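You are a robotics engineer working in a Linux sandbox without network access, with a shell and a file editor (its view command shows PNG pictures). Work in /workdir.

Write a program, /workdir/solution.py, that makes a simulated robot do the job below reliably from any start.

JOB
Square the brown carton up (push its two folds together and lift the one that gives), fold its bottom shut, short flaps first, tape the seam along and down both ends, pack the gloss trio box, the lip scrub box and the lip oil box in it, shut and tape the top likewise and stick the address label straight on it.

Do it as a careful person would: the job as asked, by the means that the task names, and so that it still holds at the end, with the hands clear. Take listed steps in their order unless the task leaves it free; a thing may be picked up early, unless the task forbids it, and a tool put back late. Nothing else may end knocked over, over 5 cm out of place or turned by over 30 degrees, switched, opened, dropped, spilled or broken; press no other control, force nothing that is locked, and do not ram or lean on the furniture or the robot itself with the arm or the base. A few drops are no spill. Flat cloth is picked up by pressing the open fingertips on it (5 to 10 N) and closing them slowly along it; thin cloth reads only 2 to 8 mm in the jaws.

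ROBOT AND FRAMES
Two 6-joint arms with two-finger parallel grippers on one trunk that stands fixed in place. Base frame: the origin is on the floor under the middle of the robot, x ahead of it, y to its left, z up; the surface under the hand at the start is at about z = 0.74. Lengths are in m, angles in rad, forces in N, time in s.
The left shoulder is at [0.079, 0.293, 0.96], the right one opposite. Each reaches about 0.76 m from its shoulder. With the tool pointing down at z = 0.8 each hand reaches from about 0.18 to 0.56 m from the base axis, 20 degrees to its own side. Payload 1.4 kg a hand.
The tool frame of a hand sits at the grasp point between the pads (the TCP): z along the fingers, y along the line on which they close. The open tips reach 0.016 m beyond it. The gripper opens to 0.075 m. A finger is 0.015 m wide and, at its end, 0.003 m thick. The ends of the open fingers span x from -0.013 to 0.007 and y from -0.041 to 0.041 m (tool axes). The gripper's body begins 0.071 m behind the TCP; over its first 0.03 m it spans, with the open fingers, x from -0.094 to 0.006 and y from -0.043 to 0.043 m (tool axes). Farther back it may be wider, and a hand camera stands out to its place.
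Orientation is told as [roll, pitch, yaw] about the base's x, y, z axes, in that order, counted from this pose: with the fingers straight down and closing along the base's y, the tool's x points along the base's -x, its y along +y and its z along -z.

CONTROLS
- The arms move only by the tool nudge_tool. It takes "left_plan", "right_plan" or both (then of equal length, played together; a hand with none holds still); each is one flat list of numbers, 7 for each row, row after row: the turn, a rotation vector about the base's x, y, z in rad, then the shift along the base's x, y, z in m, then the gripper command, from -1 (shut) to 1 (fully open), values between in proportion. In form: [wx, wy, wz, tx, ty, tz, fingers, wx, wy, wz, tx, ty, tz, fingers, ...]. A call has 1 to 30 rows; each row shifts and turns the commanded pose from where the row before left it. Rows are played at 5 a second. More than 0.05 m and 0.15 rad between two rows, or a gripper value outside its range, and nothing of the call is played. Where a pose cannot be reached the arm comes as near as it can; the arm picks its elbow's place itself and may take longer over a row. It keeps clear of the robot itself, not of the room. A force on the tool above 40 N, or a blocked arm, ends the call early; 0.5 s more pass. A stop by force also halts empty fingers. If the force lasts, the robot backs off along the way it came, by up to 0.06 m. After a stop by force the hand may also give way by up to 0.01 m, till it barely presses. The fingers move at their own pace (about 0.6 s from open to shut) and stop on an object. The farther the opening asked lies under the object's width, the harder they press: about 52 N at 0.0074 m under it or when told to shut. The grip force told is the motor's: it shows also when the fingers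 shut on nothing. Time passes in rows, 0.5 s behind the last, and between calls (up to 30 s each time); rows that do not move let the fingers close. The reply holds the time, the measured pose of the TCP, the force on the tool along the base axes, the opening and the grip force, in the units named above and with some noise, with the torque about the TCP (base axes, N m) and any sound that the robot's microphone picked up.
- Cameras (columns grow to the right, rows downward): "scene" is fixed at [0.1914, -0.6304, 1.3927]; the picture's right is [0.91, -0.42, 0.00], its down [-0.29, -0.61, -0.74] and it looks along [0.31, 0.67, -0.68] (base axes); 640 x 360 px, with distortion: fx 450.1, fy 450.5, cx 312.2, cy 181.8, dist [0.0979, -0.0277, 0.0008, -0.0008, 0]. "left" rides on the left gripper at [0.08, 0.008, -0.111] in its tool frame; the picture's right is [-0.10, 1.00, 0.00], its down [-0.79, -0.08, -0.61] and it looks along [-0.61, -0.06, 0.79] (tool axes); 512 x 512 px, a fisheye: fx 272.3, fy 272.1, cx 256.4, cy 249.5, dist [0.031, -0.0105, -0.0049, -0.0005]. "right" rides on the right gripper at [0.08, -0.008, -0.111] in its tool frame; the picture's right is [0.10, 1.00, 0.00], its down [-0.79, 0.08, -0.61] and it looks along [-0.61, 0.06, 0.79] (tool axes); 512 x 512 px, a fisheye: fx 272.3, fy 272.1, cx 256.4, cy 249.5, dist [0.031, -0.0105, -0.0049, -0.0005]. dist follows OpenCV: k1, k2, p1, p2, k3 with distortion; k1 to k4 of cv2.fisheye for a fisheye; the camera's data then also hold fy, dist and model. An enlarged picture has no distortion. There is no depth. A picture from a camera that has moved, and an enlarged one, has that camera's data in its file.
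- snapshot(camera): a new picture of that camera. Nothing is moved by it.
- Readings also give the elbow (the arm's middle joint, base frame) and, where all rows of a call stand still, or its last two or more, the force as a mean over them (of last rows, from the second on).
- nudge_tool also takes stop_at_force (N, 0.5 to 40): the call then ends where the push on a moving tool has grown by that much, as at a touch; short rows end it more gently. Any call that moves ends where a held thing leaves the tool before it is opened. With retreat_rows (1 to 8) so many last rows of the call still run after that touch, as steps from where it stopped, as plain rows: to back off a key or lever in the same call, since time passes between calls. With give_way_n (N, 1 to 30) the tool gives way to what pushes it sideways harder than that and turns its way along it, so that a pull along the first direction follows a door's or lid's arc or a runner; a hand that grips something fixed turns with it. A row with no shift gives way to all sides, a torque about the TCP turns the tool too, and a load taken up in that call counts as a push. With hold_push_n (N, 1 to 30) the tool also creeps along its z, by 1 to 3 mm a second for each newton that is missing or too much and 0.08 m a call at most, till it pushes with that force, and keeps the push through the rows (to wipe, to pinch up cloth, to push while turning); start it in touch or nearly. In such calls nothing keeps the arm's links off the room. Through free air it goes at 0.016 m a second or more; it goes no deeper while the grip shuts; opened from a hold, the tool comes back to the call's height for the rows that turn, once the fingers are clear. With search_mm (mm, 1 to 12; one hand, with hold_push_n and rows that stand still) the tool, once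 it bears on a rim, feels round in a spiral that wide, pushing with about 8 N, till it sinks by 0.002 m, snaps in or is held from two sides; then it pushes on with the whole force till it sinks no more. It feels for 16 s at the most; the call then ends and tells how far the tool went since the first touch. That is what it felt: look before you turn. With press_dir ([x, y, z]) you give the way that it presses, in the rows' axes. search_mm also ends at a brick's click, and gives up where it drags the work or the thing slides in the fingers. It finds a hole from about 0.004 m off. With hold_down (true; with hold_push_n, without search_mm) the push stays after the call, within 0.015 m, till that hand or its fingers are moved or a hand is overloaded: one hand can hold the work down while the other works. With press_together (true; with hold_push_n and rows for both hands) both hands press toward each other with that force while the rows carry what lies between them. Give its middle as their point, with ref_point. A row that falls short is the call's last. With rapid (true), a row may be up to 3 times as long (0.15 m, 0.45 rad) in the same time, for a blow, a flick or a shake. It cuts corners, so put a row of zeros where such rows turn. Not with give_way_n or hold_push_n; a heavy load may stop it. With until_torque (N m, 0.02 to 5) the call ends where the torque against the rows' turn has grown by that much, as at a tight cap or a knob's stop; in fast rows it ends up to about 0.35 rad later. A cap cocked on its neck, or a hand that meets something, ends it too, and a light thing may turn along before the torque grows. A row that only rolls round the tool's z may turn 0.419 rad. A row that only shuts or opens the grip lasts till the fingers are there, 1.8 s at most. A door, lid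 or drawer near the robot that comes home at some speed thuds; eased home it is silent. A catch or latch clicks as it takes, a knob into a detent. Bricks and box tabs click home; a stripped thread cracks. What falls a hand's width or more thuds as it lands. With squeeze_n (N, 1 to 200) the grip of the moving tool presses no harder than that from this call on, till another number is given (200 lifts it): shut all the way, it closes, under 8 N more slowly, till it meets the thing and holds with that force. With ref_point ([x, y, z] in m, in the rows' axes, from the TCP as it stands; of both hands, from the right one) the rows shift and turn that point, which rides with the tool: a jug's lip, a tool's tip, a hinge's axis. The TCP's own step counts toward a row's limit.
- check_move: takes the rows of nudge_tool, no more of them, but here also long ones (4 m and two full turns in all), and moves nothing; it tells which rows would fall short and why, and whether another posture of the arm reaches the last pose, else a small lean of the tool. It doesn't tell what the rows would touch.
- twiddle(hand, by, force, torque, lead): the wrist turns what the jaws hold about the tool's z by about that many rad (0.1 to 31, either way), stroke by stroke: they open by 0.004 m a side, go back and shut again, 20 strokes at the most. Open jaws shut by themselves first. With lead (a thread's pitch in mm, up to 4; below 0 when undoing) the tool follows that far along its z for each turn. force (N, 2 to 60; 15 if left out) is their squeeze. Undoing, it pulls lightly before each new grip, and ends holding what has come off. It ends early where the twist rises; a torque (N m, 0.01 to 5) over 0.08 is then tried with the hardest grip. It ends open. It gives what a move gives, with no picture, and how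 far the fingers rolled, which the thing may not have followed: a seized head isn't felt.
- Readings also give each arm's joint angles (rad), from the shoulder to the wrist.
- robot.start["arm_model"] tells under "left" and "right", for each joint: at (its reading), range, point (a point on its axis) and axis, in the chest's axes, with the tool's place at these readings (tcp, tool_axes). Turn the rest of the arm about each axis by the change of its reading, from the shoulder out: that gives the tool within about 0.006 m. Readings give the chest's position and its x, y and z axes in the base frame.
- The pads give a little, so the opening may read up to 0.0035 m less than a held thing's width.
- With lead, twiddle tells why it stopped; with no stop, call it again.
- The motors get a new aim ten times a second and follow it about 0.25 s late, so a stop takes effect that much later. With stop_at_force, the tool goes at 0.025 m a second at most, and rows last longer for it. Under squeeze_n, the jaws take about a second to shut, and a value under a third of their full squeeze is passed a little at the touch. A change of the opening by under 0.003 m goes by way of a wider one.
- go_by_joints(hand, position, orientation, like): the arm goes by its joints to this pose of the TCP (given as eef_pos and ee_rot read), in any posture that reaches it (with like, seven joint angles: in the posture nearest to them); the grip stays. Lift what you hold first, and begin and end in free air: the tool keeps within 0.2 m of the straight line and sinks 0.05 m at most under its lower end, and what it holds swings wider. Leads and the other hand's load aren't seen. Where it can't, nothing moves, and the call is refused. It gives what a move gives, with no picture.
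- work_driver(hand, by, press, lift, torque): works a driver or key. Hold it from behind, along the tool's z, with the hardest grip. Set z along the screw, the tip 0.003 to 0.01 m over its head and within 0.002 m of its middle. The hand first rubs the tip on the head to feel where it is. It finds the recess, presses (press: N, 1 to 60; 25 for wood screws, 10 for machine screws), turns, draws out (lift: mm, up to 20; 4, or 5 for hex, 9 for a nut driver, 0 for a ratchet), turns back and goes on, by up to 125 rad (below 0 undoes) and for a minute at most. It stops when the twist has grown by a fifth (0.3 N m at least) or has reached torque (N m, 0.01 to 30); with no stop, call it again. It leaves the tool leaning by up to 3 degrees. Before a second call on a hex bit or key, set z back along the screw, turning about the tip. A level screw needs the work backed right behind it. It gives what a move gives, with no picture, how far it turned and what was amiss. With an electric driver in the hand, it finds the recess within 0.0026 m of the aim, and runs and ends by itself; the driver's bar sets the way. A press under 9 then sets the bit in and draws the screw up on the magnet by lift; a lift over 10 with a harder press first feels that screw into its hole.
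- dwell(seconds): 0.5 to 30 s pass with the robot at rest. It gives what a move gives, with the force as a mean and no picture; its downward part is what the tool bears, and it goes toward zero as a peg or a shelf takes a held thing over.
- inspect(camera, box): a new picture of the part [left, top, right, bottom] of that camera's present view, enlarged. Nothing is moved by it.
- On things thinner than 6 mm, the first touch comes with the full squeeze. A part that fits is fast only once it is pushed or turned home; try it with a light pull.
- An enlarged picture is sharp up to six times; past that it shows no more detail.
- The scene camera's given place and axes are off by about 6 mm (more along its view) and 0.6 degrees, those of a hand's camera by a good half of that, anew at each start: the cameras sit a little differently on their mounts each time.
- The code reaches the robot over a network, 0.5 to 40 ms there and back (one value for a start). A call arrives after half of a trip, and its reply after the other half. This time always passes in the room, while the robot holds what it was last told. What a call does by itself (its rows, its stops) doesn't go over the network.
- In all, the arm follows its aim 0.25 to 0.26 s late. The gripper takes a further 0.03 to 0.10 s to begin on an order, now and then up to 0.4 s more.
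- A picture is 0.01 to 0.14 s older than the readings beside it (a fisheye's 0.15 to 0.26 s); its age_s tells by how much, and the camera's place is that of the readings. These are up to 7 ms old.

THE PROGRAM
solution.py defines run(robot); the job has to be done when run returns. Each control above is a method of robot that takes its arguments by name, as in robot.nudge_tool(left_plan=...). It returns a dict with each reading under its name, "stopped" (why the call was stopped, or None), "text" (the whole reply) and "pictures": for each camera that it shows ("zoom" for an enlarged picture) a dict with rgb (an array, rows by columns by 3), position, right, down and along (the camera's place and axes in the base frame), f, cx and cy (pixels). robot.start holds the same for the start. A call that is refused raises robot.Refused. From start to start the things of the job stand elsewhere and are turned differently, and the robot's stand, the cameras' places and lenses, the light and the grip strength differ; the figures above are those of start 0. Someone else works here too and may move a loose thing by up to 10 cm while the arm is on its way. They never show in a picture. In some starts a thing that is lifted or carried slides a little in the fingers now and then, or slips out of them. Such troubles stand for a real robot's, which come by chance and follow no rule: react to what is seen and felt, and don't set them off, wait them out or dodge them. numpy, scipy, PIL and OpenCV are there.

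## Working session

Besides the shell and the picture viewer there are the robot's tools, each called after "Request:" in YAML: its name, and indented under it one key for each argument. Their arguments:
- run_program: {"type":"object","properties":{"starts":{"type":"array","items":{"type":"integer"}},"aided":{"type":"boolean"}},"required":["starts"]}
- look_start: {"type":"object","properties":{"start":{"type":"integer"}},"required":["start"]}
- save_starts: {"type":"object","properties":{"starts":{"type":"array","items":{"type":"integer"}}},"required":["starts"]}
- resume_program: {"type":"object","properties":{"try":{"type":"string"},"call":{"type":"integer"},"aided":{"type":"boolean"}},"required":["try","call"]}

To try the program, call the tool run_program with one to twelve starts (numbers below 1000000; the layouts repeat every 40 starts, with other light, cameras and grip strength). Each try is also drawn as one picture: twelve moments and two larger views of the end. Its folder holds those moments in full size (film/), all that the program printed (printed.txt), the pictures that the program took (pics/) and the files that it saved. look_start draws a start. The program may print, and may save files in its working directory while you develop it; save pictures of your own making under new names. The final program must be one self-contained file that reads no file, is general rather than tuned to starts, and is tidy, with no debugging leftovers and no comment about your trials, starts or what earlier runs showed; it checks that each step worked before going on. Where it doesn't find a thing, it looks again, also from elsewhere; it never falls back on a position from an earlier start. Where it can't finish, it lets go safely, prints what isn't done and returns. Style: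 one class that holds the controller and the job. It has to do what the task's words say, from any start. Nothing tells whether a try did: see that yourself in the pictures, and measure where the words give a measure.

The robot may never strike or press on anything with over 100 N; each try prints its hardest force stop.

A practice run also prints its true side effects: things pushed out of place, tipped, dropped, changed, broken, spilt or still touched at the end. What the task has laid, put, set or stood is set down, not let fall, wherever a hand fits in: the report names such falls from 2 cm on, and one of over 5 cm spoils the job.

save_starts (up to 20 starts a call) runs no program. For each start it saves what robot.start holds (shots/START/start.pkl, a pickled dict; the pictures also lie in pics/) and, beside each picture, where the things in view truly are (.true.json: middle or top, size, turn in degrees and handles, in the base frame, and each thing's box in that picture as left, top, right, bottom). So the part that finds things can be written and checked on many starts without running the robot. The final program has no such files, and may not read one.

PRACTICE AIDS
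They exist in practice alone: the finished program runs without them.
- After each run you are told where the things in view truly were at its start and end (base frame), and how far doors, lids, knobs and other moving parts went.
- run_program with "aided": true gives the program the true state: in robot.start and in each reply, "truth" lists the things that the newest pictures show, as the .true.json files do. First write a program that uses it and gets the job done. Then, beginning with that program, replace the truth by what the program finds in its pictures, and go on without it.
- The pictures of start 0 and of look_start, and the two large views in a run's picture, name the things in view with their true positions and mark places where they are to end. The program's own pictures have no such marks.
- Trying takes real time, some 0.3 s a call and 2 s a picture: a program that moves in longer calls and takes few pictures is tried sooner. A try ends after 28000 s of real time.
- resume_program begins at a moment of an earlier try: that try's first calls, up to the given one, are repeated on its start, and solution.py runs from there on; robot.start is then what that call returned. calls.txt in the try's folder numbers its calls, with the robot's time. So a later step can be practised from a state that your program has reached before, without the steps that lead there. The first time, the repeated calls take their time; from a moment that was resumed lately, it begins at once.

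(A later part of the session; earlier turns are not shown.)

```bash
cd /workdir; wc -l src/*.py; cat b.sh; cat ed.py
```

```text
   225 src/a_base.py
   241 src/ba_vision.py
   191 src/bb_things.py
   278 src/c_move.py
   305 src/d_see.py
   721 src/e_job.py
   171 src/z_dev.py
  2132 total
#!/bin/sh
# ./b.sh final | ./b.sh LAST [RUN STEP]
cd /workdir
cat src/a_base.py src/ba_vision.py src/bb_things.py src/c_move.py src/d_see.py src/e_job.py > solution.py
[ "$1" = final ] && exit
cat src/z_dev.py >> solution.py
echo "LAST = ${1:-99}" >> solution.py
if [ -n "$2" ]; then echo "RESUME = ('$2', $3)" >> solution.py; grep "^STEP $3 " runs/$2/log.txt; else echo "RESUME = None" >> solution.py; fi
python3 -m py_compile solution.py
def sub(f, a, b, n=1):
    f='/workdir/src/'+{'a':'a_base','v':'ba_vision','t':'bb_things','m':'c_move','s':'d_see','j':'e_job','z':'z_dev'}[f]+'.py'
    s=open(f).read(); assert s.count(a)>=1, (f,a); assert n==0 or s.count(a)==1, ('many',f,a); open(f,'w').write(s.replace(a,b))
def cut(f, a, b, new):
    """replace from the start of a up to (not including) b"""
    f='/workdir/src/'+{'a':'a_base','v':'ba_vision','t':'bb_things','m':'c_move','s':'d_see','j':'e_job','z':'z_dev'}[f]+'.py'
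    s=open(f).read(); assert s.count(a)==1,(a,s.count(a)); i=s.index(a); k=s.index(b,i+1); open(f,'w').write(s[:i]+new+s[k:])
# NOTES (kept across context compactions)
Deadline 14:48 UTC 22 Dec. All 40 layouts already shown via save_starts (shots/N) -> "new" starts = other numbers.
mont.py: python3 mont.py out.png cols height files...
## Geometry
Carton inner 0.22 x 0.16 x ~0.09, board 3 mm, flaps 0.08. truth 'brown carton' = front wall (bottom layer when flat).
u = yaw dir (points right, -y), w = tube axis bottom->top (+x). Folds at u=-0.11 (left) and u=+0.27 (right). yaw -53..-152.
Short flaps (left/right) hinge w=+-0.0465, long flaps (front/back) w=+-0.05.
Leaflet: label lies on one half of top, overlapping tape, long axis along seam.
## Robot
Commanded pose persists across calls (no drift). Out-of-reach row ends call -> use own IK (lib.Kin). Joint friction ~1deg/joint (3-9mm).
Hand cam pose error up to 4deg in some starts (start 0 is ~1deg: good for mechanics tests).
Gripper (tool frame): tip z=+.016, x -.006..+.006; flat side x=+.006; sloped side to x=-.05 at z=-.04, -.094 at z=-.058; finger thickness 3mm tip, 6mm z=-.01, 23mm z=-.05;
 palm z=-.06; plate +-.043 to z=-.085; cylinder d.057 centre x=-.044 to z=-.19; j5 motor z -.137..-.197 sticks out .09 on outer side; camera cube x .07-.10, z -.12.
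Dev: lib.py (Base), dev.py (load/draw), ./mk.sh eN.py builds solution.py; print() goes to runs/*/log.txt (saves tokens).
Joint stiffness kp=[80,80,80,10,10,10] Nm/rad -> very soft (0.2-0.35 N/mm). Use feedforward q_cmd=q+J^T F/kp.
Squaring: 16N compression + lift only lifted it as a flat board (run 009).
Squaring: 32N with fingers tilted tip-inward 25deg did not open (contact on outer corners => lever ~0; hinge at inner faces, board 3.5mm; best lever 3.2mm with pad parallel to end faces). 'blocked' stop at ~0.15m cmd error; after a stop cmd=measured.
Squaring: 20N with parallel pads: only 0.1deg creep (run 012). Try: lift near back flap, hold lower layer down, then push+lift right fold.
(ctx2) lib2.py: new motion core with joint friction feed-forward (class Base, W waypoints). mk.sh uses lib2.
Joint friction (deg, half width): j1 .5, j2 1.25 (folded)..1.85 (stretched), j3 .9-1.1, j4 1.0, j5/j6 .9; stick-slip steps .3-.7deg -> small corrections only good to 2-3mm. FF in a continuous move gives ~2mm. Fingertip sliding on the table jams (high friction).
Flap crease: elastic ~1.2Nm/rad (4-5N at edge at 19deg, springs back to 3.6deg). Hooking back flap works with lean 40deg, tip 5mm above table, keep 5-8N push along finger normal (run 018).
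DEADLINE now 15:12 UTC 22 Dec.
SQUARING WORKS (run 019, e7.py): closed fingers, closing dir along u; left leaning out 25deg (undercut), right leaning in 8deg (overhang); 15N, lift right fold 60mm, then 25N -> opens to 25deg (limited by fold height).
Walls spring back ~62deg (92->30, 117->52): must over-fold to ~152. Opens at 15-20N. Base.save()/states.pkl restores my controller state on resume_program; s.mem for own data.
```

```bash
cd /workdir; cat src/e_job.py | sed -n 1,420p
```

```text
    # ------------------------------------------------------------ handling things

    def free_spot(self, wish, needs, margin, ignore=(), avoid=None, reach=1):
        """The place nearest to the wish, within the left arm's reach, where the balls `needs` find room on the table."""
        spots = at_height(wish, TABLE + .03) + square_grid(25, .01).reshape(-1, 3)
        centres, radii = spots[:, None] + needs[:, :3], needs[:, 3]
        gaps = [(box_gap(box, centres) - radii).min(1) for name, box in self.room.items()
                if not name.startswith(('table', *ignore))]
        gaps += [ball_gap((centres, radii), avoid)] if avoid else []
        lack = np.maximum(-np.min(gaps, 0), 0) + np.maximum(length((spots - ARMS['left'].root)[:, :2]) - reach, 0)
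        return spots[np.argmin(length((spots - wish) * (2, 1, 0)) + 10 * lack + 99 * ~self.on_table(spots, margin))]

    def ease_of(self, h, name, grasps):
        box = self.room[name]
        return self.rate(h, [[on(box, grasp, .07), on(box, grasp)] for grasp in grasps], (name,)).max()

    def pick(self, h, name, grasps, *goals):
        """Takes the thing by the grasp that suits it best, also at the goals, and lifts it."""
        for _ in range(4):
            box = self.room[name]
            grasp = self.choose(h, grasps, lambda grasp: [on(at, grasp, lift) for at in (box, *goals) for lift in (.06, 0)], (name,))
            self.go(h, on(box, grasp, .07))
            moved_by = self.recognize(name, [self.snap(h)])
            if moved_by is None:
                self.locate(name, h)
            elif moved_by < .025:
                break
        else:
            raise Trouble(f'the {name} is not where it was seen')
        box = self.room[name]
        self.move({h: on(box, grasp, .04)})
        self.settle(h)
        self.move({h: on(box, grasp)}, .05)
        self.jaws(h, -1)
        if abs(self.width(h) + .002 - 2 * (HANDLE if name == 'tape gun' else box).half[1]) > .007:
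            raise Trouble(f'the {name} is not in the jaws')
        self.hold(h, name, self.room.pop(name), grasp)
        self.move({h: on(box, self.held[h].grasp, .06)}, .05)
        self.check_hold(h)

    def hold(self, h, name, origin, grasp):
        balls = balls_of(name)
        self.held[h] = Load(name, origin, grasp._replace(grip=-1),
                            np.c_[(balls[:, :3] - grasp.p) @ grasp.R, balls[:, 3]], GUN_WEIGHT if name == 'tape gun' else .6)

    def check_hold(self, h):
        if self.width(h) < .01:
            (name, origin, grasp, _, _), (p, R) = self.held[h], self.pose(h)[:2]
            self.held[h] = None
            self.room[name] = Box(at_height(p - R @ grasp.R.T @ grasp.p, origin.c[2]), yawed(yaw_of(R @ grasp.R[0])), origin.half)
            raise Trouble(f'the {name} has slipped out of the jaws')

    def set_down(self, h, goal):
        """Lowers what is held from just over its place till it bears, and opens the jaws a little."""
        name, _, grasp, _, weight = self.held[h]
        self.check_hold(h)
        self.trim(h)
        self.move({h: on(goal, grasp, .02)}, .06)
        self.check_hold(h)
        if self.lag(h)[2] < -.014:
            raise Trouble(f'the {name} meets something on its way down')
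        self.trim(h)
        self.move({h: on(goal, grasp, 0, -EZ * (weight + 2))}, .03, rest=2)
        self.held[h], self.room[name] = None, goal
        self.target[h] = self.target[h]._replace(wrench=np.zeros(6))
        self.jaws(h, -1)
        self.jaws(h, opening(self.width(h) + (.03 if name == 'tape gun' else .013)))

    def put(self, h, goal):
        self.go(h, on(goal, self.held[h].grasp, .06), .6)
        self.set_down(h, goal)
        self.move({h: shifted(self.wanted(h), EZ * .07)})

    def slide(self, name, goal, holds, force):
        """Presses fingertips on the thing and draws it to the goal."""
        box = self.room[name]
        for h in holds:
            self.arrive(h, finger_on(h, box, holds[h], .035))
        self.move({h: [finger_on(h, box, holds[h]), finger_on(h, box, holds[h], 0, -EZ * force)] for h in holds}, .04)
        for share in np.linspace(0, 1, int(apart(box, goal) / .05) + 2)[1:]:
            self.move({h: finger_on(h, between(box, goal, share), holds[h], 0, -EZ * force) for h in holds}, .06)
            for h in holds:
                self.trim(h, [EZ])
        self.move({h: [finger_on(h, goal, holds[h]), finger_on(h, goal, holds[h], .04)] for h in holds})
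        self.room[name] = goal

    def rake(self, name):
        """Draws a box that lies too far off toward the left arm."""
        box = self.room[name]
        ways = heading(yaw_of(HANDY - box.c) + vec(0, 15, -15, 30, -30, 45, -45, 60, -60)[:, None])
        swept = corners(box) + ways[:, None, None] * np.linspace(.03, .1, 5)[:, None, None]
        gaps = [box_gap(solid, swept).min((1, 2)) for other, solid in self.room.items() if other not in (name, 'table')]
        way = ways[np.argmax(np.minimum(np.min(gaps, 0), .02) - np.arange(len(ways)) * .0008)]
        goal = box._replace(c=box.c + way * .09)
        point = -way @ box.R
        point = point * .55 / np.abs(point / box.half).max() + EZ * box.half[2]
        hold = self.choose('left', holds_at([point]), lambda hold: [
            finger_on('left', box, hold, .035), finger_on('left', box, hold), finger_on('left', goal, hold)], (name,))
        self.slide(name, goal, {'left': hold}, 3.5)

    def shift_box(self, name, reach, avoid=None):
        """Carries a box to a free spot within that reach; one that cannot be grasped is only drawn nearer."""
        if self.ease_of('left', name, grasps_on(name, LEANING)) < .25:
            return self.rake(name)
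        spot = self.free_spot(HANDY, np.array([[0, 0, 0, .07]]), .05, (name,), avoid, reach)
        self.pick('left', name, grasps_on(name, LEANING))
        grasp, azimuth = self.held['left'].grasp, yaw_of(spot - ARMS['left'].root)
        goals = [Box(at_height(spot, TABLE + THINGS[name].half[2]), yawed(azimuth + yaw + flip), THINGS[name].half)
                 for yaw in (0, 20, -20, 45, -45, 70, -70) for flip in symmetries(name)]
        self.put('left', self.choose('left', goals, lambda goal: [on(goal, grasp, .06), on(goal, grasp, .02)]))

    def park(self, name):
        """Sees to it that a box lies out of the carton's way."""
        for _ in range(5):
            if (box_gap(self.locate(name, 'left'), self.zone[0]) - self.zone[1]).min() > -.01:
                return
            self.shift_box(name, .56, self.zone)

    def fetch(self, name):
        """Takes a box from straight above, first bringing it to where that can be done."""
        for _ in range(6):
            self.locate(name, 'left')
            if self.ease_of('left', name, grasps_on(name, UPRIGHT)) > .4:
                return self.pick('left', name, grasps_on(name, UPRIGHT))
            self.shift_box(name, .43)
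        raise Trouble(f'the {name} does not come within reach')

    # ------------------------------------------------------------ getting ready

    def survey(self):
        """Finds the table and the things on it, and gauges the arms."""
        self.room['unseen'] = block((.6, 0, TABLE), (.45, 1, .1))
        views = self.overview(GLANCES)
        self.gauge_wood(views)
        self.chart_room(views)
        self.find('flat carton', views)
        gauges = [view for h in HANDS for view in self.gauge(h, self.room['flat carton'].c, 8)]
        self.calibrate(gauges, True)
        views += gauges
        self.calibrate(views, False)
        self.chart_room(views)
        for name in (*BOXES, 'label feeder', 'tape gun'):
            self.find(name, views)
        del self.room['unseen']
        self.gun_home = self.locate('tape gun', 'right')
        self.rest('right')
        self.locate('label feeder', 'left')

    def make_room(self):
        """Chooses the places for the work and takes the boxes out of them."""
        loose, flat, feeder = (*BOXES, 'flat carton'), self.room['flat carton'], self.room['label feeder']
        way_to_label = feeder.c - feeder.R[:, 1] * vec(.1, .15, .2)[:, None], np.zeros(3)
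        for work, (wish, yaw, balls, margin, reach) in WORK.items():
            balls = np.c_[balls[:, :3] @ yawed(yaw).T, balls[:, 3]]
            wish = self.spots[wish].c if wish in WORK else vec(*wish, 0)
            spot = self.free_spot(wish, balls, margin, loose, way_to_label if work == 'long flaps' else None, reach)
            self.spots[work] = Box(at_height(spot, flat.c[2]), yawed(yaw), flat.half)
        zone = [(self.spots[work], WORK[work].balls) for work in WORK]
        zone += [(between(flat, self.spots['squaring'], share), FLAT_BALLS) for share in (.2, .4, .6, .8)]
        zone += [(self.spots['long flaps'], np.array([[0, .15, 0, .09]]))]
        self.zone = np.vstack([box.c + balls[:, :3] @ box.R.T for box, balls in zone]), np.hstack([balls[:, 3] for _, balls in zone])
        for name in sorted(BOXES, key=lambda name: length(self.room[name].c - ARMS['left'].root)):
            self.park(name)

    def lay_flat(self):
        """Slides the flat carton to its place, with a fold toward each hand."""
        for _ in range(4):
            flat, goal = self.locate('flat carton', *HANDS), self.spots['squaring']
            if apart(flat, goal) < .035:
                return
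            options = {h: holds_at([vec(k * x, y, .002) for x in (.16, .11, .06, -.06) for y in (0, -.09, .09)])
                       for h, k in zip(HANDS, (-1, 1))}
            places = [between(flat, goal, share) for share in (0, .5, 1)]
            holds = self.choose_pair(options, lambda h, hold: [finger_on(h, flat, hold, .035)]
                                     + [finger_on(h, box, hold) for box in places], ('flat carton',))
            self.slide('flat carton', goal, holds, 5)
        raise Trouble('the flat carton does not come to its place')

    # ------------------------------------------------------------ the carton

    def square(self):
        """Pushes the folds together, lifts the right one and holds the tube over-folded till it has set square."""
        if self.carton and self.carton.skew < -80:
            c, R, _, _ = self.carton
            self.carton, self.room = None, {name: box for name, box in self.room.items() if not name.startswith('carton')}
            self.room['flat carton'] = Box(at_height(c, TABLE + .007), yawed(yaw_of(R[:, 0])), THINGS['flat carton'].half)
        if self.carton is None:
            self.lay_flat()
            self.set_carton(lying(self.room['flat carton'], -88))
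        u, _, w = self.carton.R.T
        start = self.carton.skew + 90
        base = at_height(self.carton.c + u * .08 * sin(self.carton.skew), TABLE) - w * .01
        level = {h: 0 for h in HANDS}

        def left(lean, out=0, lift=0, force=None):
            p = base - u * (.113 + out) + EZ * (lift + level['left'])
            return tip(p, turn(-w * lean * DEG) @ frame_zx(-EZ, -w), -1, force)

        def right(angle, lean, out=0, lift=0, force=None):
            p = base + u * (.114 + out) + mix(u, EZ, angle) * .16 + EZ * (lift + level['right'] - .003)
            return tip(p, turn(w * lean * DEG) @ frame_zx(-EZ, u), -1, force)

        left_lean, right_lean = np.interp(start, (22, 93), (25, 42)), np.interp(start, (0, 75), (20, 0))
        flat = start < 8
        start = 0 if flat else start
        self.arrive('left', left(left_lean, .015, .04))
        self.arrive('right', right(start, right_lean, .018, .04))
        self.move({'left': left(left_lean, .011, 0, -EZ * 2.5), 'right': right(start, right_lean, .015, 0, -EZ * 2.5 * flat)}, .04, rest=2)
        for h in HANDS if flat else ():
            level[h] = -self.lag(h)[2] + (.0005 if h == 'right' else 0)
        self.move({'right': right(start, right_lean, .015, .002)})
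        base = base - u * .011
        self.move({'right': right(start, right_lean, -.002, .001, -u * 2)}, .04)
        for push, angle, left_lean, right_lean in ((15, 0, 25, 20), (15, 22, 25, 15), (22, 22, 25, 15), (9, 45, 30, 10),
                                                   (6, 75, 35, 0), (5, 93, 42, 0)):
            if angle >= min(start, 93):
                force = push * unit(u * .22 + mix(u, EZ, angle) * .16)
                self.move({'left': left(left_lean, 0, 0, force - EZ * 3), 'right': right(angle, right_lean, 0, 0, -force)}, .08, .4)
        force = 9 * mix(u, EZ, 70)
        self.move({'left': left(42, 0, 0, force - EZ * 3), 'right': right(97, 0, 0, 0, -force)}, .08)
        self.move({'left': [left(38, .03, .06), left(25, .12, .19)]})
        self.move({'right': [right(angle, 0, 0, 0, -7 * mix(u, EZ, steep)) for angle, steep in ((118, 75), (139, 80))]}, .06)
        self.wait(7)
        self.move({'right': [right(118, 0, 0, 0, -2 * mix(u, EZ, 75)), right(100, 0, .005), right(80, 0, .015),
                             right(80, 0, .03, .045)]}, .08)
        states = [lying(Box(base + w * .01 + u * .08, np.c_[u, w, EZ], None), skew) for skew in (0, -35, -62, -87)]
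        self.set_carton(states[0])
        self.see_carton(states[1:], skew=10)
        if abs(self.carton.skew) > 20:
            raise Trouble('the carton does not stay square')

    def roll_path(self, axis, half, squeeze, most, after, h, grasp):
        """One hand's waypoints for a quarter turn of the carton about the axis, which runs from left to right.

        The hand turns along by `most`. The fingertips bear beside the carton's middle, toward the side that is to come up,
        so that its weight helps it round.
        """
        before, (lean, flip, pitch) = self.carton, grasp
        swing = wrap(yaw_of(after.R @ (axis @ before.R)) - yaw_of(axis))

        def way(angle, out=0, lift=0, push=0):
            across = heading(yaw_of(axis) + swing * angle / 90)
            inward, front = across if h == 'left' else -across, np.cross(EZ, across)
            height = (before.c[2] - TABLE) * cos(angle) + (after.c[2] - TABLE) * sin(angle)
            middle = at_height(before.c + (after.c - before.c) * angle / 90, TABLE + height + lift)
            ahead = mix(front, -EZ, pitch + min(angle, most))
            R = frame_zx(mix(inward, ahead, lean), -ahead * flip)
            return poke(middle - mix(front, -EZ, angle - 10) * .022 - inward * (half + out), R, inward, push * inward)._replace(grip=.1)

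        return ([way(0, .04, .02), way(0, .015), way(0), way(0, push=squeeze)]
                + [way(angle, 0, .025, squeeze) for angle in range(0, 91, 15)] + [way(90, 0, .002, squeeze), way(90), way(90, .035)])

    def roll(self, axis, half, squeeze, yaws):
        """Takes the carton between both hands and tips it forward by a quarter turn; its axis ends at one of the yaws."""
        options, plans = {}, []
        for h in HANDS:
            grasps = list(product((40, 47, 33, 54), (1, -1), (25, 15, 35, 5, 45, 55, 65)))
            scores = self.rate(h, [self.roll_path(axis, half, 0, 0, self.carton, h, grasp)[2:3] for grasp in grasps], ('arm',), .01)
            options[h] = [grasp for grasp, score in zip(grasps, scores) if score > min(.4, scores.max() - .2)]
        for most, yaw, spot in product((90, 77, 64), yaws, (self.spots['short flaps'], self.spots['long flaps'])):
            states = [settled(self.carton._replace(c=spot.c, R=yawed(yaw - yaw_of(axis)) @ turn(-axis * angle * DEG) @ self.carton.R))
                      for angle in (90, 0, 180)]
            path = partial(self.roll_path, axis, half, squeeze, most, states[0])
            score, grasps = self.rate_pair(options, path, ('carton',))
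            plans.append((score - (90 - most) * .005, grasps, path, states))
            if score > .25:
                break
        score, grasps, path, states = max(plans, key=lambda plan: plan[0])
        if score < -.4:
            raise Trouble('the hands find no way to turn the carton')
        paths = {h: path(h, grasps[h]) for h in HANDS}
        for h in HANDS:
            self.go(h, paths[h][0])
        self.move({h: paths[h][1] for h in HANDS})
        self.settle(*HANDS)
        for first, last, speed in ((2, 4, .04), (4, 12, .15), (12, 14, .06)):
            self.move({h: paths[h][first:last] for h in HANDS}, speed, .7)
        self.set_carton(faced_up(states[0]))
        self.see_carton([faced_up(state) for state in states[1:]], skew=2 if self.carton.flaps.max() > 60 else 10)

    def stand_up(self):
        if self.carton.R[2, 2] < .5:
            if self.carton.skew < -20:
                self.square()
            self.roll(self.carton.R[:, 0], .1135, 4.5, (ACROSS, ACROSS - 10))
        if self.carton.R[2, 2] < .5:
            raise Trouble('the carton does not stand up')

    def turn_over(self):
        """Gives the carton quarter turns about the axis through its long walls till it stands on its taped end."""
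        for _ in range(4):
            if self.carton.R[2, 2] > .5 and self.carton.flaps[1].min() > 60:
                return
            axis = self.carton.R[:, 1]
            self.roll(-axis * np.sign(axis[1]), .0835, 7, (-106, -112, -100))
        raise Trouble('the carton does not turn over')

    def place_carton(self, work):
        """Leads the carton by one of its upright long flaps to the place for that work."""
        for _ in range(4):
            start = Box(self.carton.c, self.carton.R, vec(.11, .08, 0))
            goal = Box(at_height(self.spots[work].c, start.c[2]), self.spots[work].R, start.half)
            if apart(start, goal) < .025:
                return
            grasps = []
            for along, lean, side, flip in product((0, -.045, .045), (0, -15, 15, -30, 30, -45, 45), (1, -1), (1, -1)):
                flap = mix(EZ, -EY * side, self.carton.flaps[0, 2 + (side < 0)])
                grasps.append(Way(vec(along, .0815 * side, .05) + flap * .062,
                                  frame_zy(mix(-flap, EX, lean), np.cross(flap, EX) * flip), 0))
            plans = {h: self.best_of(h, grasps, lambda grasp: [on(start, grasp, .04), on(start, grasp), on(goal, grasp),
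                                                               on(goal, grasp, .04)], ('carton', 'arm')) for h in HANDS}
            h = max(HANDS, key=lambda h: plans[h][0] + .2 * (h == 'left'))
            score, grasp = plans[h]
            if score < -.45:
                raise Trouble('the hands find no way to lead the carton')
            self.rest(OTHER[h])
            self.arrive(h, on(start, grasp, .04))
            self.move({h: on(start, grasp)}, .06)
            self.jaws(h, -1)
            pinch = grasp._replace(grip=-1)
            self.move({h: [on(between(start, goal, share), pinch, .005) for share in (0, .5, 1)]}, .08, .4)
            self.trim(h, [EZ])
            self.move({h: on(goal, pinch)})
            self.jaws(h, 0)
            self.move({h: on(goal, grasp, .05)})
            self.set_carton(self.carton._replace(c=goal.c, R=goal.R))
            self.see_carton(skew=2 if self.carton.flaps.max() > 60 else 6)
        raise Trouble('the carton does not come to its place')

    def flap_way(self, kind, h, R, angle, out=0, force=None, radius=.06):
        """Shut fingers on the outside of the upper flap on that hand's side; a radius below 0 is on its wall."""
        inward, face = self.flap_axes(kind, h, angle)
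        half, height = (.11, .0465) if kind == 'short' else (.08, .05)
        hinge = self.carton.c + EZ * height - inward * half
        return poke(hinge + mix(EZ, inward, angle) * radius - face * (BOARD + out), R, face, force)

    def flap_axes(self, kind, h, angle):
        """The way into the carton from that flap's wall, and the way in which the flap folds at that angle."""
        inward = (self.carton.R[:, 0] if kind == 'short' else -self.carton.R[:, 1]) * (1 if h == 'left' else -1)
        return inward, mix(inward, -EZ, angle)

    def set_flaps(self, kind, angle):
        flaps = self.carton.flaps.copy()
        flaps[0, slice(0, 2) if kind == 'short' else slice(2, 4)] = angle
        self.set_carton(self.carton._replace(flaps=flaps))

    def fold_pair(self, kind, usual):
        """Folds two flaps down one after the other, while the other hand backs the opposite wall."""
        def push(h, R, *where):
            return self.flap_way(kind, h, R, *where)

        def back(h, R, out=0, force=None):
            return push(h, R, 0, out, force, -.02)

        def path(h, R):
            work, wait = [push(h, R, 0, .025), push(h, R, 0), push(h, R, 90)], [back(h, R, .025)] + [back(h, R, .005)] * 2
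            return work + wait if h == 'right' else wait + work

        options = {}
        for h in HANDS:
            inward = self.flap_axes(kind, h, 0)[0]
            along = np.cross(EZ, inward)
            away = along * np.sign(along @ (self.carton.c - ARMS[h].root))
            options[h] = [R for k in (0, .6, 1.2) for R in fan(inward * .9 + away * k - EZ, along, (13,), (0, 180, 30, -30, 150, 210))]
        Rs = self.choose_pair(options, path, ('carton upper ' + kind,))
        self.go('right', push('right', Rs['right'], 0, .025))
        self.go('left', back('left', Rs['left'], .025))
        for h, other in (('right', 'left'), ('left', 'right')):
            R, size, angle = Rs[h], usual, -6
            self.settle(*HANDS)
            bias = dict(self.bias)
            self.move({h: push(h, R, 0), other: back(other, Rs[other])}, .06)
            for _ in range(9):
                aim = min(angle + 20, 90)
                inward, face = self.flap_axes(kind, h, aim)
                force = size * (face - mix(EZ, inward, aim) * .45 * cos(aim))
                self.move({h: push(h, R, aim, 0, force), other: back(other, Rs[other], 0, -inward * (force @ inward))}, .05)
                lag = (self.lag(h) - inward * (self.lag(other) @ inward)) @ face
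                size, angle = np.clip(size + 150 * lag, usual * .5, usual * 1.6), np.clip(aim - lag / .06 / DEG, 0, aim + 5)
                if aim == 90 and angle > 79:
                    break
                self.trim(h, [face])
                self.trim(other, [inward])
            self.wait(4)
            self.bias = bias
            self.move({h: [push(h, R, 65, 0, size * .3 * self.flap_axes(kind, h, 65)[1]), push(h, R, 40, .005),
                           push(h, R, 15, .02, None, .07), push(h, R, 0, .025)],
                       other: [back(other, Rs[other])] * 3 + [back(other, Rs[other], .025)]}, .08)
            if angle < 70:
                raise Trouble(f'a {kind} flap does not go down')
            if h == 'right':
                self.move({h: back(h, R, .025), other: push(other, Rs[other], 0, .025)})
        self.set_flaps(kind, 50)

    def sink_short_flaps(self):
        """Presses both short flaps far into the carton, so that they spring back no farther than level."""
        def push(h, option, angle, out=0, force=None):
            steeper = np.cross(self.flap_axes('short', h, 0)[0], -EZ) * np.interp(angle, (110, 160), (0, 13)) * DEG
            way = self.flap_way('short', h, turn(steeper) @ option[0], angle, out, force, .062)
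            return shifted(way, self.carton.R[:, 1] * option[1])

        options, sizes = {}, {h: 6 for h in HANDS}
        for h in HANDS:
            inward = self.flap_axes('short', h, 0)[0]
            options[h] = list(product(fan(mix(-EZ, inward, 22) + self.carton.R[:, 1] * .1, -inward, (10,)), (0, -.035)))
        chosen = self.choose_pair(options, lambda h, option: [push(h, option, angle) for angle in (20, 90, 115, 140, 155)],
                                  ('carton upper short',), .01)
        for h in HANDS:
            self.arrive(h, push(h, chosen[h], 30, .02))
        for angle in (45, 60, 75, 90, 105, 120, 135, 147, 158):
            faces = {h: self.flap_axes('short', h, angle)[1] for h in HANDS}
            share = min((angle - 45) / 40, 1)
            self.move({h: push(h, chosen[h], angle, 0, share * sizes[h] * faces[h]) for h in HANDS}, .04)
            for h in HANDS:
                sizes[h] = np.clip(sizes[h] + 200 * share * self.lag(h) @ faces[h], 3, 12)
                self.trim(h, [faces[h]])
        self.wait(10)
        self.move({h: [push(h, chosen[h], angle, out, size * self.flap_axes('short', h, angle)[1]) for angle, out, size in
                       ((135, 0, 4), (112, 0, 2), (85, 0, 0), (50, .02, 0), (20, .03, 0))] for h in HANDS}, .07)
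```

```bash
cd /workdir; cat src/e_job.py | sed -n 420,721p
```

```text
                       ((135, 0, 4), (112, 0, 2), (85, 0, 0), (50, .02, 0), (20, .03, 0))] for h in HANDS}, .07)
        self.set_flaps('short', 90)

    def fold_short_flaps(self):
        self.place_carton('short flaps')
        if self.carton.flaps[0, :2].min() < 35:
            self.fold_pair('short', 6)
        self.sink_short_flaps()
        self.see_carton(flaps=(10, 10, 3, 3))
        if self.carton.flaps[0, :2].min() < 86:
            raise Trouble('the short flaps do not stay down')

    def fold_long_flaps(self):
        if self.carton.flaps[0, 2:].max() < 20:
            if self.carton.flaps[0, :2].min() < 86:
                self.fold_short_flaps()
            self.place_carton('long flaps')
        self.fold_pair('long', 9)
        self.see_carton(flaps=(3, 3, 10, 10))
        if self.carton.flaps[0, 2:].min() < 38:
            raise Trouble('the long flaps spring back too far')

    # ------------------------------------------------------------ taping

    def shift_gun(self, goal):
        self.pick('right', 'tape gun', gun_grasps(1), goal)
        self.put('right', goal)
        return self.locate('tape gun', 'right')

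    def take_gun(self):
        """Takes the gun as it is held for taping, first turning it on the table if that grasp is out of reach."""
        gun, root = self.locate('tape gun', 'right'), ARMS['right'].root
        if self.ease_of('right', 'tape gun', gun_grasps(-1)) < .3:
            azimuth = yaw_of(gun.c - root) - 6
            R = yawed(azimuth + 78)
            wish = root + heading(azimuth) * min(length((gun.c - root)[:2]), .41) + R[:, 0] * .045
            spot = self.free_spot(wish, np.c_[GUN_BALLS[:, :3] @ R.T, GUN_BALLS[:, 3] + .03], .07, ('tape gun',))
            self.shift_gun(Box(at_height(spot, gun.c[2]), R, gun.half))
        self.pick('right', 'tape gun', gun_grasps(-1))

    def put_gun_back(self):
        gun = self.locate('tape gun', 'right')
        for _ in range(3):
            if apart(gun, self.gun_home) < .03:
                return self.rest('right')
            gun = self.shift_gun(self.gun_home)
        raise Trouble('the tape gun does not come back to its place')

    def gun_way(self, along, over, pitch, force=None):
        """The roller that far along the seam from its middle and over the carton's top, the gun's nose pitched down."""
        ahead, grasp = -self.carton.R[:, 0], self.held['right'].grasp
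        nose, up = -mix(ahead, EZ, pitch), mix(EZ, -ahead, pitch)
        return tip(self.carton.c + ahead * along + EZ * (TOP + over), np.c_[nose, up, np.cross(nose, up)] @ grasp.R, -1,
                   force, (ROLLER - grasp.p) @ grasp.R)

    def beside_gun(self, options, way_of, places):
        """The option for the left hand that leaves most room for the gun at these places."""
        return self.choose_pair({'left': options, 'right': [None]}, lambda h, option: [
            way_of(option) if h == 'left' else self.gun_way(*place) for place in places], ('carton',))['left']

    def hold_long_flaps(self):
        """Presses both long flaps shut with the open left hand, near the seam's far end."""
        u, f, _ = self.carton.R.T
        p = self.carton.c + EZ * TOP - u * .06
        R = self.beside_gun([frame_zy(mix(-EZ, u, lean), f * k) for lean in (40, 35, 45, 30) for k in (1, -1)],
                            lambda R: tip(p + EZ * .004, R, .3), [(-.07, .012, 76), (-.025, .012, 80)])
        self.arrive('left', tip(p + EZ * .075, R, 1))
        hold = tip(p + EZ * .004, R, .3, -EZ * 16)
        self.move({'left': [tip(p + EZ * .045, R, 1), tip(p + EZ * .025, R, .6, -EZ * 10), hold]}, .03)
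        if self.lag('left')[2] < -.014:
            raise Trouble('the long flaps do not go down')
        self.set_flaps('long', 90)
        return hold

    def hold_beside_seam(self):
        """Takes the left hand off the seam's far end and sets it beside the part that is taped."""
        u, f, _ = self.carton.R.T
        self.move({'left': [shifted(self.wanted('left'), shift) for shift in (-u * .01, EZ * .03 - u * .045)]}, .05)
        p = self.carton.c + EZ * TOP + f * .06 + u * .03
        R = self.beside_gun(fan(u * .5 - f * .5 - EZ, f), lambda R: poke(p, R, -EZ),
                            [(-.025, .012, 80), (.03, .012, 62), (.07, .012, 47), (.113, .012, 40), (.125, -.05, 50)])
        self.arrive('left', poke(p + EZ * .03, R, -EZ))
        hold = poke(p, R, -EZ, -EZ * 12)
        self.move({'left': [poke(p, R, -EZ), hold]}, .04)
        return hold

    def roll_on(self, hold, along, over, pitch, push=None, pull=0):
        """One step with the gun, pushing against the carton and pulling on the tape; tells where the roller has got to."""
        ahead = -self.carton.R[:, 0]
        force = np.zeros(3) + pull + (0 if push is None else push)
        way = self.gun_way(along, over, pitch, force)
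        self.move({'right': way, 'left': hold._replace(force=hold.force - ahead * (force @ ahead))}, .04, .3)
        self.check_hold('right')
        lag = self.lag('right', way.at)
        self.trim('right', [] if push is None else [unit(push)], way.at)
        return along - lag @ ahead, over - lag[2]

    def lay_tape(self):
        """Rolls the tape up one end, along the seam and down the other end, and cuts it."""
        ahead, hold = -self.carton.R[:, 0], self.hold_long_flaps()
        depth, push = FIRST_TOUCH
        for along in (-.165, -.15, -.138):
            self.roll_on(hold, along, -depth, 72)
        wall = self.roll_on(hold, -.1255, -depth, 72, ahead * push)[0]
        for over in np.linspace(-depth, -.003, 5)[1:]:
            self.roll_on(hold, wall, over, 72, ahead * (push if over < -.01 else 4), EZ * 1.2)
        self.roll_on(hold, wall, .01, 72, ahead, EZ * 2)
        self.roll_on(hold, wall + .004, .02, 72, None, EZ + ahead * .5)
        self.roll_on(hold, wall + .014, .018, 72)
        self.roll_on(hold, wall + .017, .012, 72, -EZ * 6)
        for along, pitch in ((-.1, 74), (-.085, 75), (-.065, 77), (-.045, 79), (-.025, 80)):
            self.roll_on(hold, along + wall + .1255, .012, pitch, -EZ * 7, ahead * 1.5)
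        hold = self.hold_beside_seam()
        for along, pitch in ((0, 72), (.028, 63), (.05, 54), (.07, 47), (.09, 42)):
            along, top = self.roll_on(hold, along + wall + .1255, .012, pitch, -EZ * 7, ahead * 1.5)
        for aim in np.arange(along + .006, wall + .265, .006):
            along, over = self.roll_on(hold, aim, top, 40, -EZ * np.interp(aim - wall, (.235, .26), (5, 7)), ahead * 1.5)
            if over < top - .009:
                break
        self.heard = ''
        for depth in (.024, .036, .048, .06):
            along, over = self.roll_on(hold, along, min(top - depth, over), 40, -ahead * 5, -EZ)
        for pitch in (48, 56, 64, 72):
            if 'snap' not in self.heard:
                along, over = self.roll_on(hold, along, top - .06, pitch, -ahead * 3, -EZ)
        if 'snap' not in self.heard:
            raise Trouble('the tape is not cut')
        self.bias['right'] = np.zeros(6)
        self.move({'right': self.gun_way(along + .022, top - .058, 48)}, .06)
        self.move({'left': [self.wanted('left'), shifted(self.wanted('left'), EZ * .04)]})
        self.set_flaps('short', 90)
        self.rest('left')
        self.move({'right': [self.gun_way(along + .035, top - .045, 48), self.gun_way(along + .035, .05, 55)]}, .08)

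    def tape(self):
        """Tapes the upper end, once more if the tape has gaps, and lays the gun down."""
        passes = 0
        while self.carton.flaps[0, 2:].min() < 72 or not self.is_taped():
            if passes == 3:
                if self.carton.flaps[0, 2:].min() < 72:
                    raise Trouble('the tape does not hold the flaps')
                print('Not done: the tape has gaps.')
                break
            passes += 1
            self.rest('left')
            self.take_gun()
            self.go('right', self.gun_way(-.18, -.03, 72), .6)
            self.see_gun_in_hand()
            self.move({'right': self.gun_way(-.175, -.036, 72)}, .04)
            self.settle('right')
            self.lay_tape()
            self.put('right', self.held['right'].origin)
            self.see_carton(flaps=(.1, .1, 6, 6))
        self.set_flaps('long', 90)

    # ------------------------------------------------------------ packing and labelling

    def pack(self, name):
        """Lays a box in the carton; the hand passes the flaps' rim with its broad palm first, then with its camera."""
        if length(self.room[name].c - self.carton.c) < .15 and self.is_packed(name):
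            del self.room[name]
            return
        self.place_carton('packing')
        self.rest('right')
        self.fetch(name)
        grasp, (across, over), half = self.held['left'].grasp, STOWAGE[name], THINGS[name].half
        c, R, _, _ = self.carton
        lean_axis, rim = np.cross(unit(at_height(c - ARMS['left'].root, 0)), EZ), c[2] + .05 + FLAP

        def goal_of(option):
            return Box(c + R @ vec(0, across, over + half[2] - .0465), R @ yawed(option[1]), half)

        def path(option):
            last = on(goal_of(option), grasp, .02)
            return [Way(at_height(last.p + last.R[:, 0] * ahead - R[:, 1] * across * inward, max(rim + height, last.p[2])),
                        turn(lean_axis * option[0] * share * DEG) @ last.R)
                    for height, ahead, inward, share in ((.055, .01, .5, 1), (-.02, .02, .5, .5), (-.075, .02, .5, 0),
                                                         (-.088, -.008, .3, 0), (-.125, -.008, 0, 0))]

        option = self.choose('left', list(product((0, 10, 20, 30), symmetries(name))), path, ('carton',))
        ways = path(option)
        self.arrive('left', ways[0], .6)
        self.check_hold('left')
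        try:
            self.move({'left': ways[1:3]}, .08)
            if self.lag('left')[2] < -.014:
                raise Trouble('the hand meets the rim of the carton')
            self.trim('left')
            self.move({'left': ways[3:]}, .06)
            self.set_down('left', goal_of(option))
        finally:
            ways = [on(goal_of(option), grasp._replace(grip=None), .02)] + ways[:0:-1]
            self.move({'left': [way for way in ways if way.p[2] > self.pose('left').p[2]] + path(option)[:1]})
        if not self.is_packed(name):
            raise Trouble(f'the {name} is not seen in the carton')
        del self.room[name]
        self.see_carton()

    def label(self):
        """Takes the label off its feeder by the free end, lays it on the carton's top and presses it down."""
        self.rest('right')
        feeder = self.locate('label feeder', 'left')

        def pinch(R, back, lift=0, grip=0):
            return tip(feeder.c + feeder.R @ (LABEL.c - EY * (.043 + back)) + EZ * lift, feeder.R @ R, grip)

        def lay(R, angle, lift=0):
            edge = place.c + place.R[:, 0] * .057
            return tip(edge + mix(-place.R[:, 0], EZ, angle) * .1 + EZ * lift, place.R @ yawed(-90) @ R, -1)

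        place = Box(self.carton.c + self.carton.R @ vec(0, .032, TOP), self.carton.R, THINGS['label'].half)
        R = self.choose('left', [frame_zy(mix(EY, -EZ, pitch), EZ * k) for pitch in (27, 22, 33) for k in (1, -1)],
                        lambda R: [pinch(R, .04), pinch(R, 0), pinch(R, 0, .09), lay(R, 42, .05), lay(R, 5)],
                        ('label feeder', 'carton upper'))
        self.go('left', pinch(R, .045))
        self.move({'left': pinch(R, .03)}, .04)
        self.settle('left')
        self.move({'left': pinch(R, 0)}, .03)
        self.jaws('left', -1)
        self.move({'left': [pinch(R, -back, lift, -1) for back, lift in ((.003, .02), (.01, .05), (.02, .09), (0, .15))]}, .04)
        self.move({'left': lay(R, 42, .06)}, .08, .4)
        self.settle('left')
        for angle, lift in ((42, .015), (36, 0), (20, 0), (5, 0)):
            self.move({'left': lay(R, angle, lift)}, .03)
            self.trim('left', [] if lift else [EZ])
        u, f, _ = place.R.T
        Q = self.choose('right', fan(f * .5 - u * .3 - EZ, f), lambda Q: [
            poke(place.c + u * along + EZ * lift, Q, -EZ) for along, lift in ((.01, .04), (.01, 0), (.04, 0))], ('carton upper',))

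        def dab(along, across):
            p = place.c + u * along + f * across
            return [poke(p + EZ * .02, Q, -EZ), poke(p, Q, -EZ), poke(p, Q, -EZ, -EZ * 6)]

        self.arrive('right', shifted(dab(.01, 0)[0], EZ * .02))
        self.move({'right': dab(.01, 0)}, .04)
        self.jaws('left', -.7)
        self.move({'left': [shifted(self.wanted('left'), shift) for shift in (-u * .03, EZ * .04 - u * .06)]}, .03)
        self.rest('left')
        last = dab(.01, 0)
        for spot in ((.042, .02), (.042, -.02), (-.012, -.02), (-.012, .02), (-.043, .02), (-.043, -.02)):
            self.move({'right': last[1::-1] + dab(*spot)}, .06, rest=2)
            last = dab(*spot)
        self.move({'right': last[1::-1] + [shifted(last[0], EZ * .03)]})
        self.see_carton()

    # ------------------------------------------------------------ the job

    def steps(self):
        def shut(end):
            return [(f"fold the {end}'s short flaps", self.fold_short_flaps), (f"fold the {end}'s long flaps", self.fold_long_flaps),
                    (f'tape the {end}', self.tape)]

        return [('find the things', self.survey), ('make room', self.make_room), ('square the carton up', self.square),
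                ('stand the carton bottom up', self.stand_up), *shut('bottom'),
                ('turn the carton over', self.turn_over),
                *[(f'pack the {name}', lambda name=name: self.pack(name)) for name in BOXES], *shut('top'),
                ('put the tape gun back', self.put_gun_back), ('stick the label on', self.label)]

    def withdraw(self):
        """Backs the hands off, puts back what they hold and brings them to rest."""
        for h in HANDS:
            with suppress(Trouble):
                if self.held[h]:
                    self.check_hold(h)
            self.stay(h, -1 if self.held[h] else opening(self.width(h) + .012))
            p, R = self.pose(h)[:2]
            with suppress(Trouble):
                self.jaws(h, self.target[h].grip)
                if self.clearance(h, self.target[h].q, ignore=('arm',)) < .02:
                    self.move({h: Way(p + EZ * .04 - R[:, 2] * .03, R)}, .06)
        for h in sorted(HANDS, key=lambda h: bool(self.held[h])):
            with suppress(Trouble):
                if self.held[h]:
                    self.put(h, self.held[h].origin)
                self.rest(h)

    def attempt(self, name, step):
        for _ in range(3):
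            try:
                step()
                return True
            except (Trouble, self.robot.Refused) as trouble:
                print(f'Trying to {name}: {trouble}.')
            self.withdraw()
            if any(self.held.values()):
                break
            if self.carton:
                with suppress(Trouble):
                    self.see_carton([self.carton._replace(flaps=vec(stage, self.carton.flaps[1])) for stage in STAGES], 6, 12)
        return False

    def work(self):
        steps = self.steps()
        while steps and self.attempt(*steps[0]):
            steps.pop(0)
        self.withdraw()
        if steps:
            print('Not done:', '; '.join(name for name, _ in steps))


def run(robot):
    Packer(robot).work()
```

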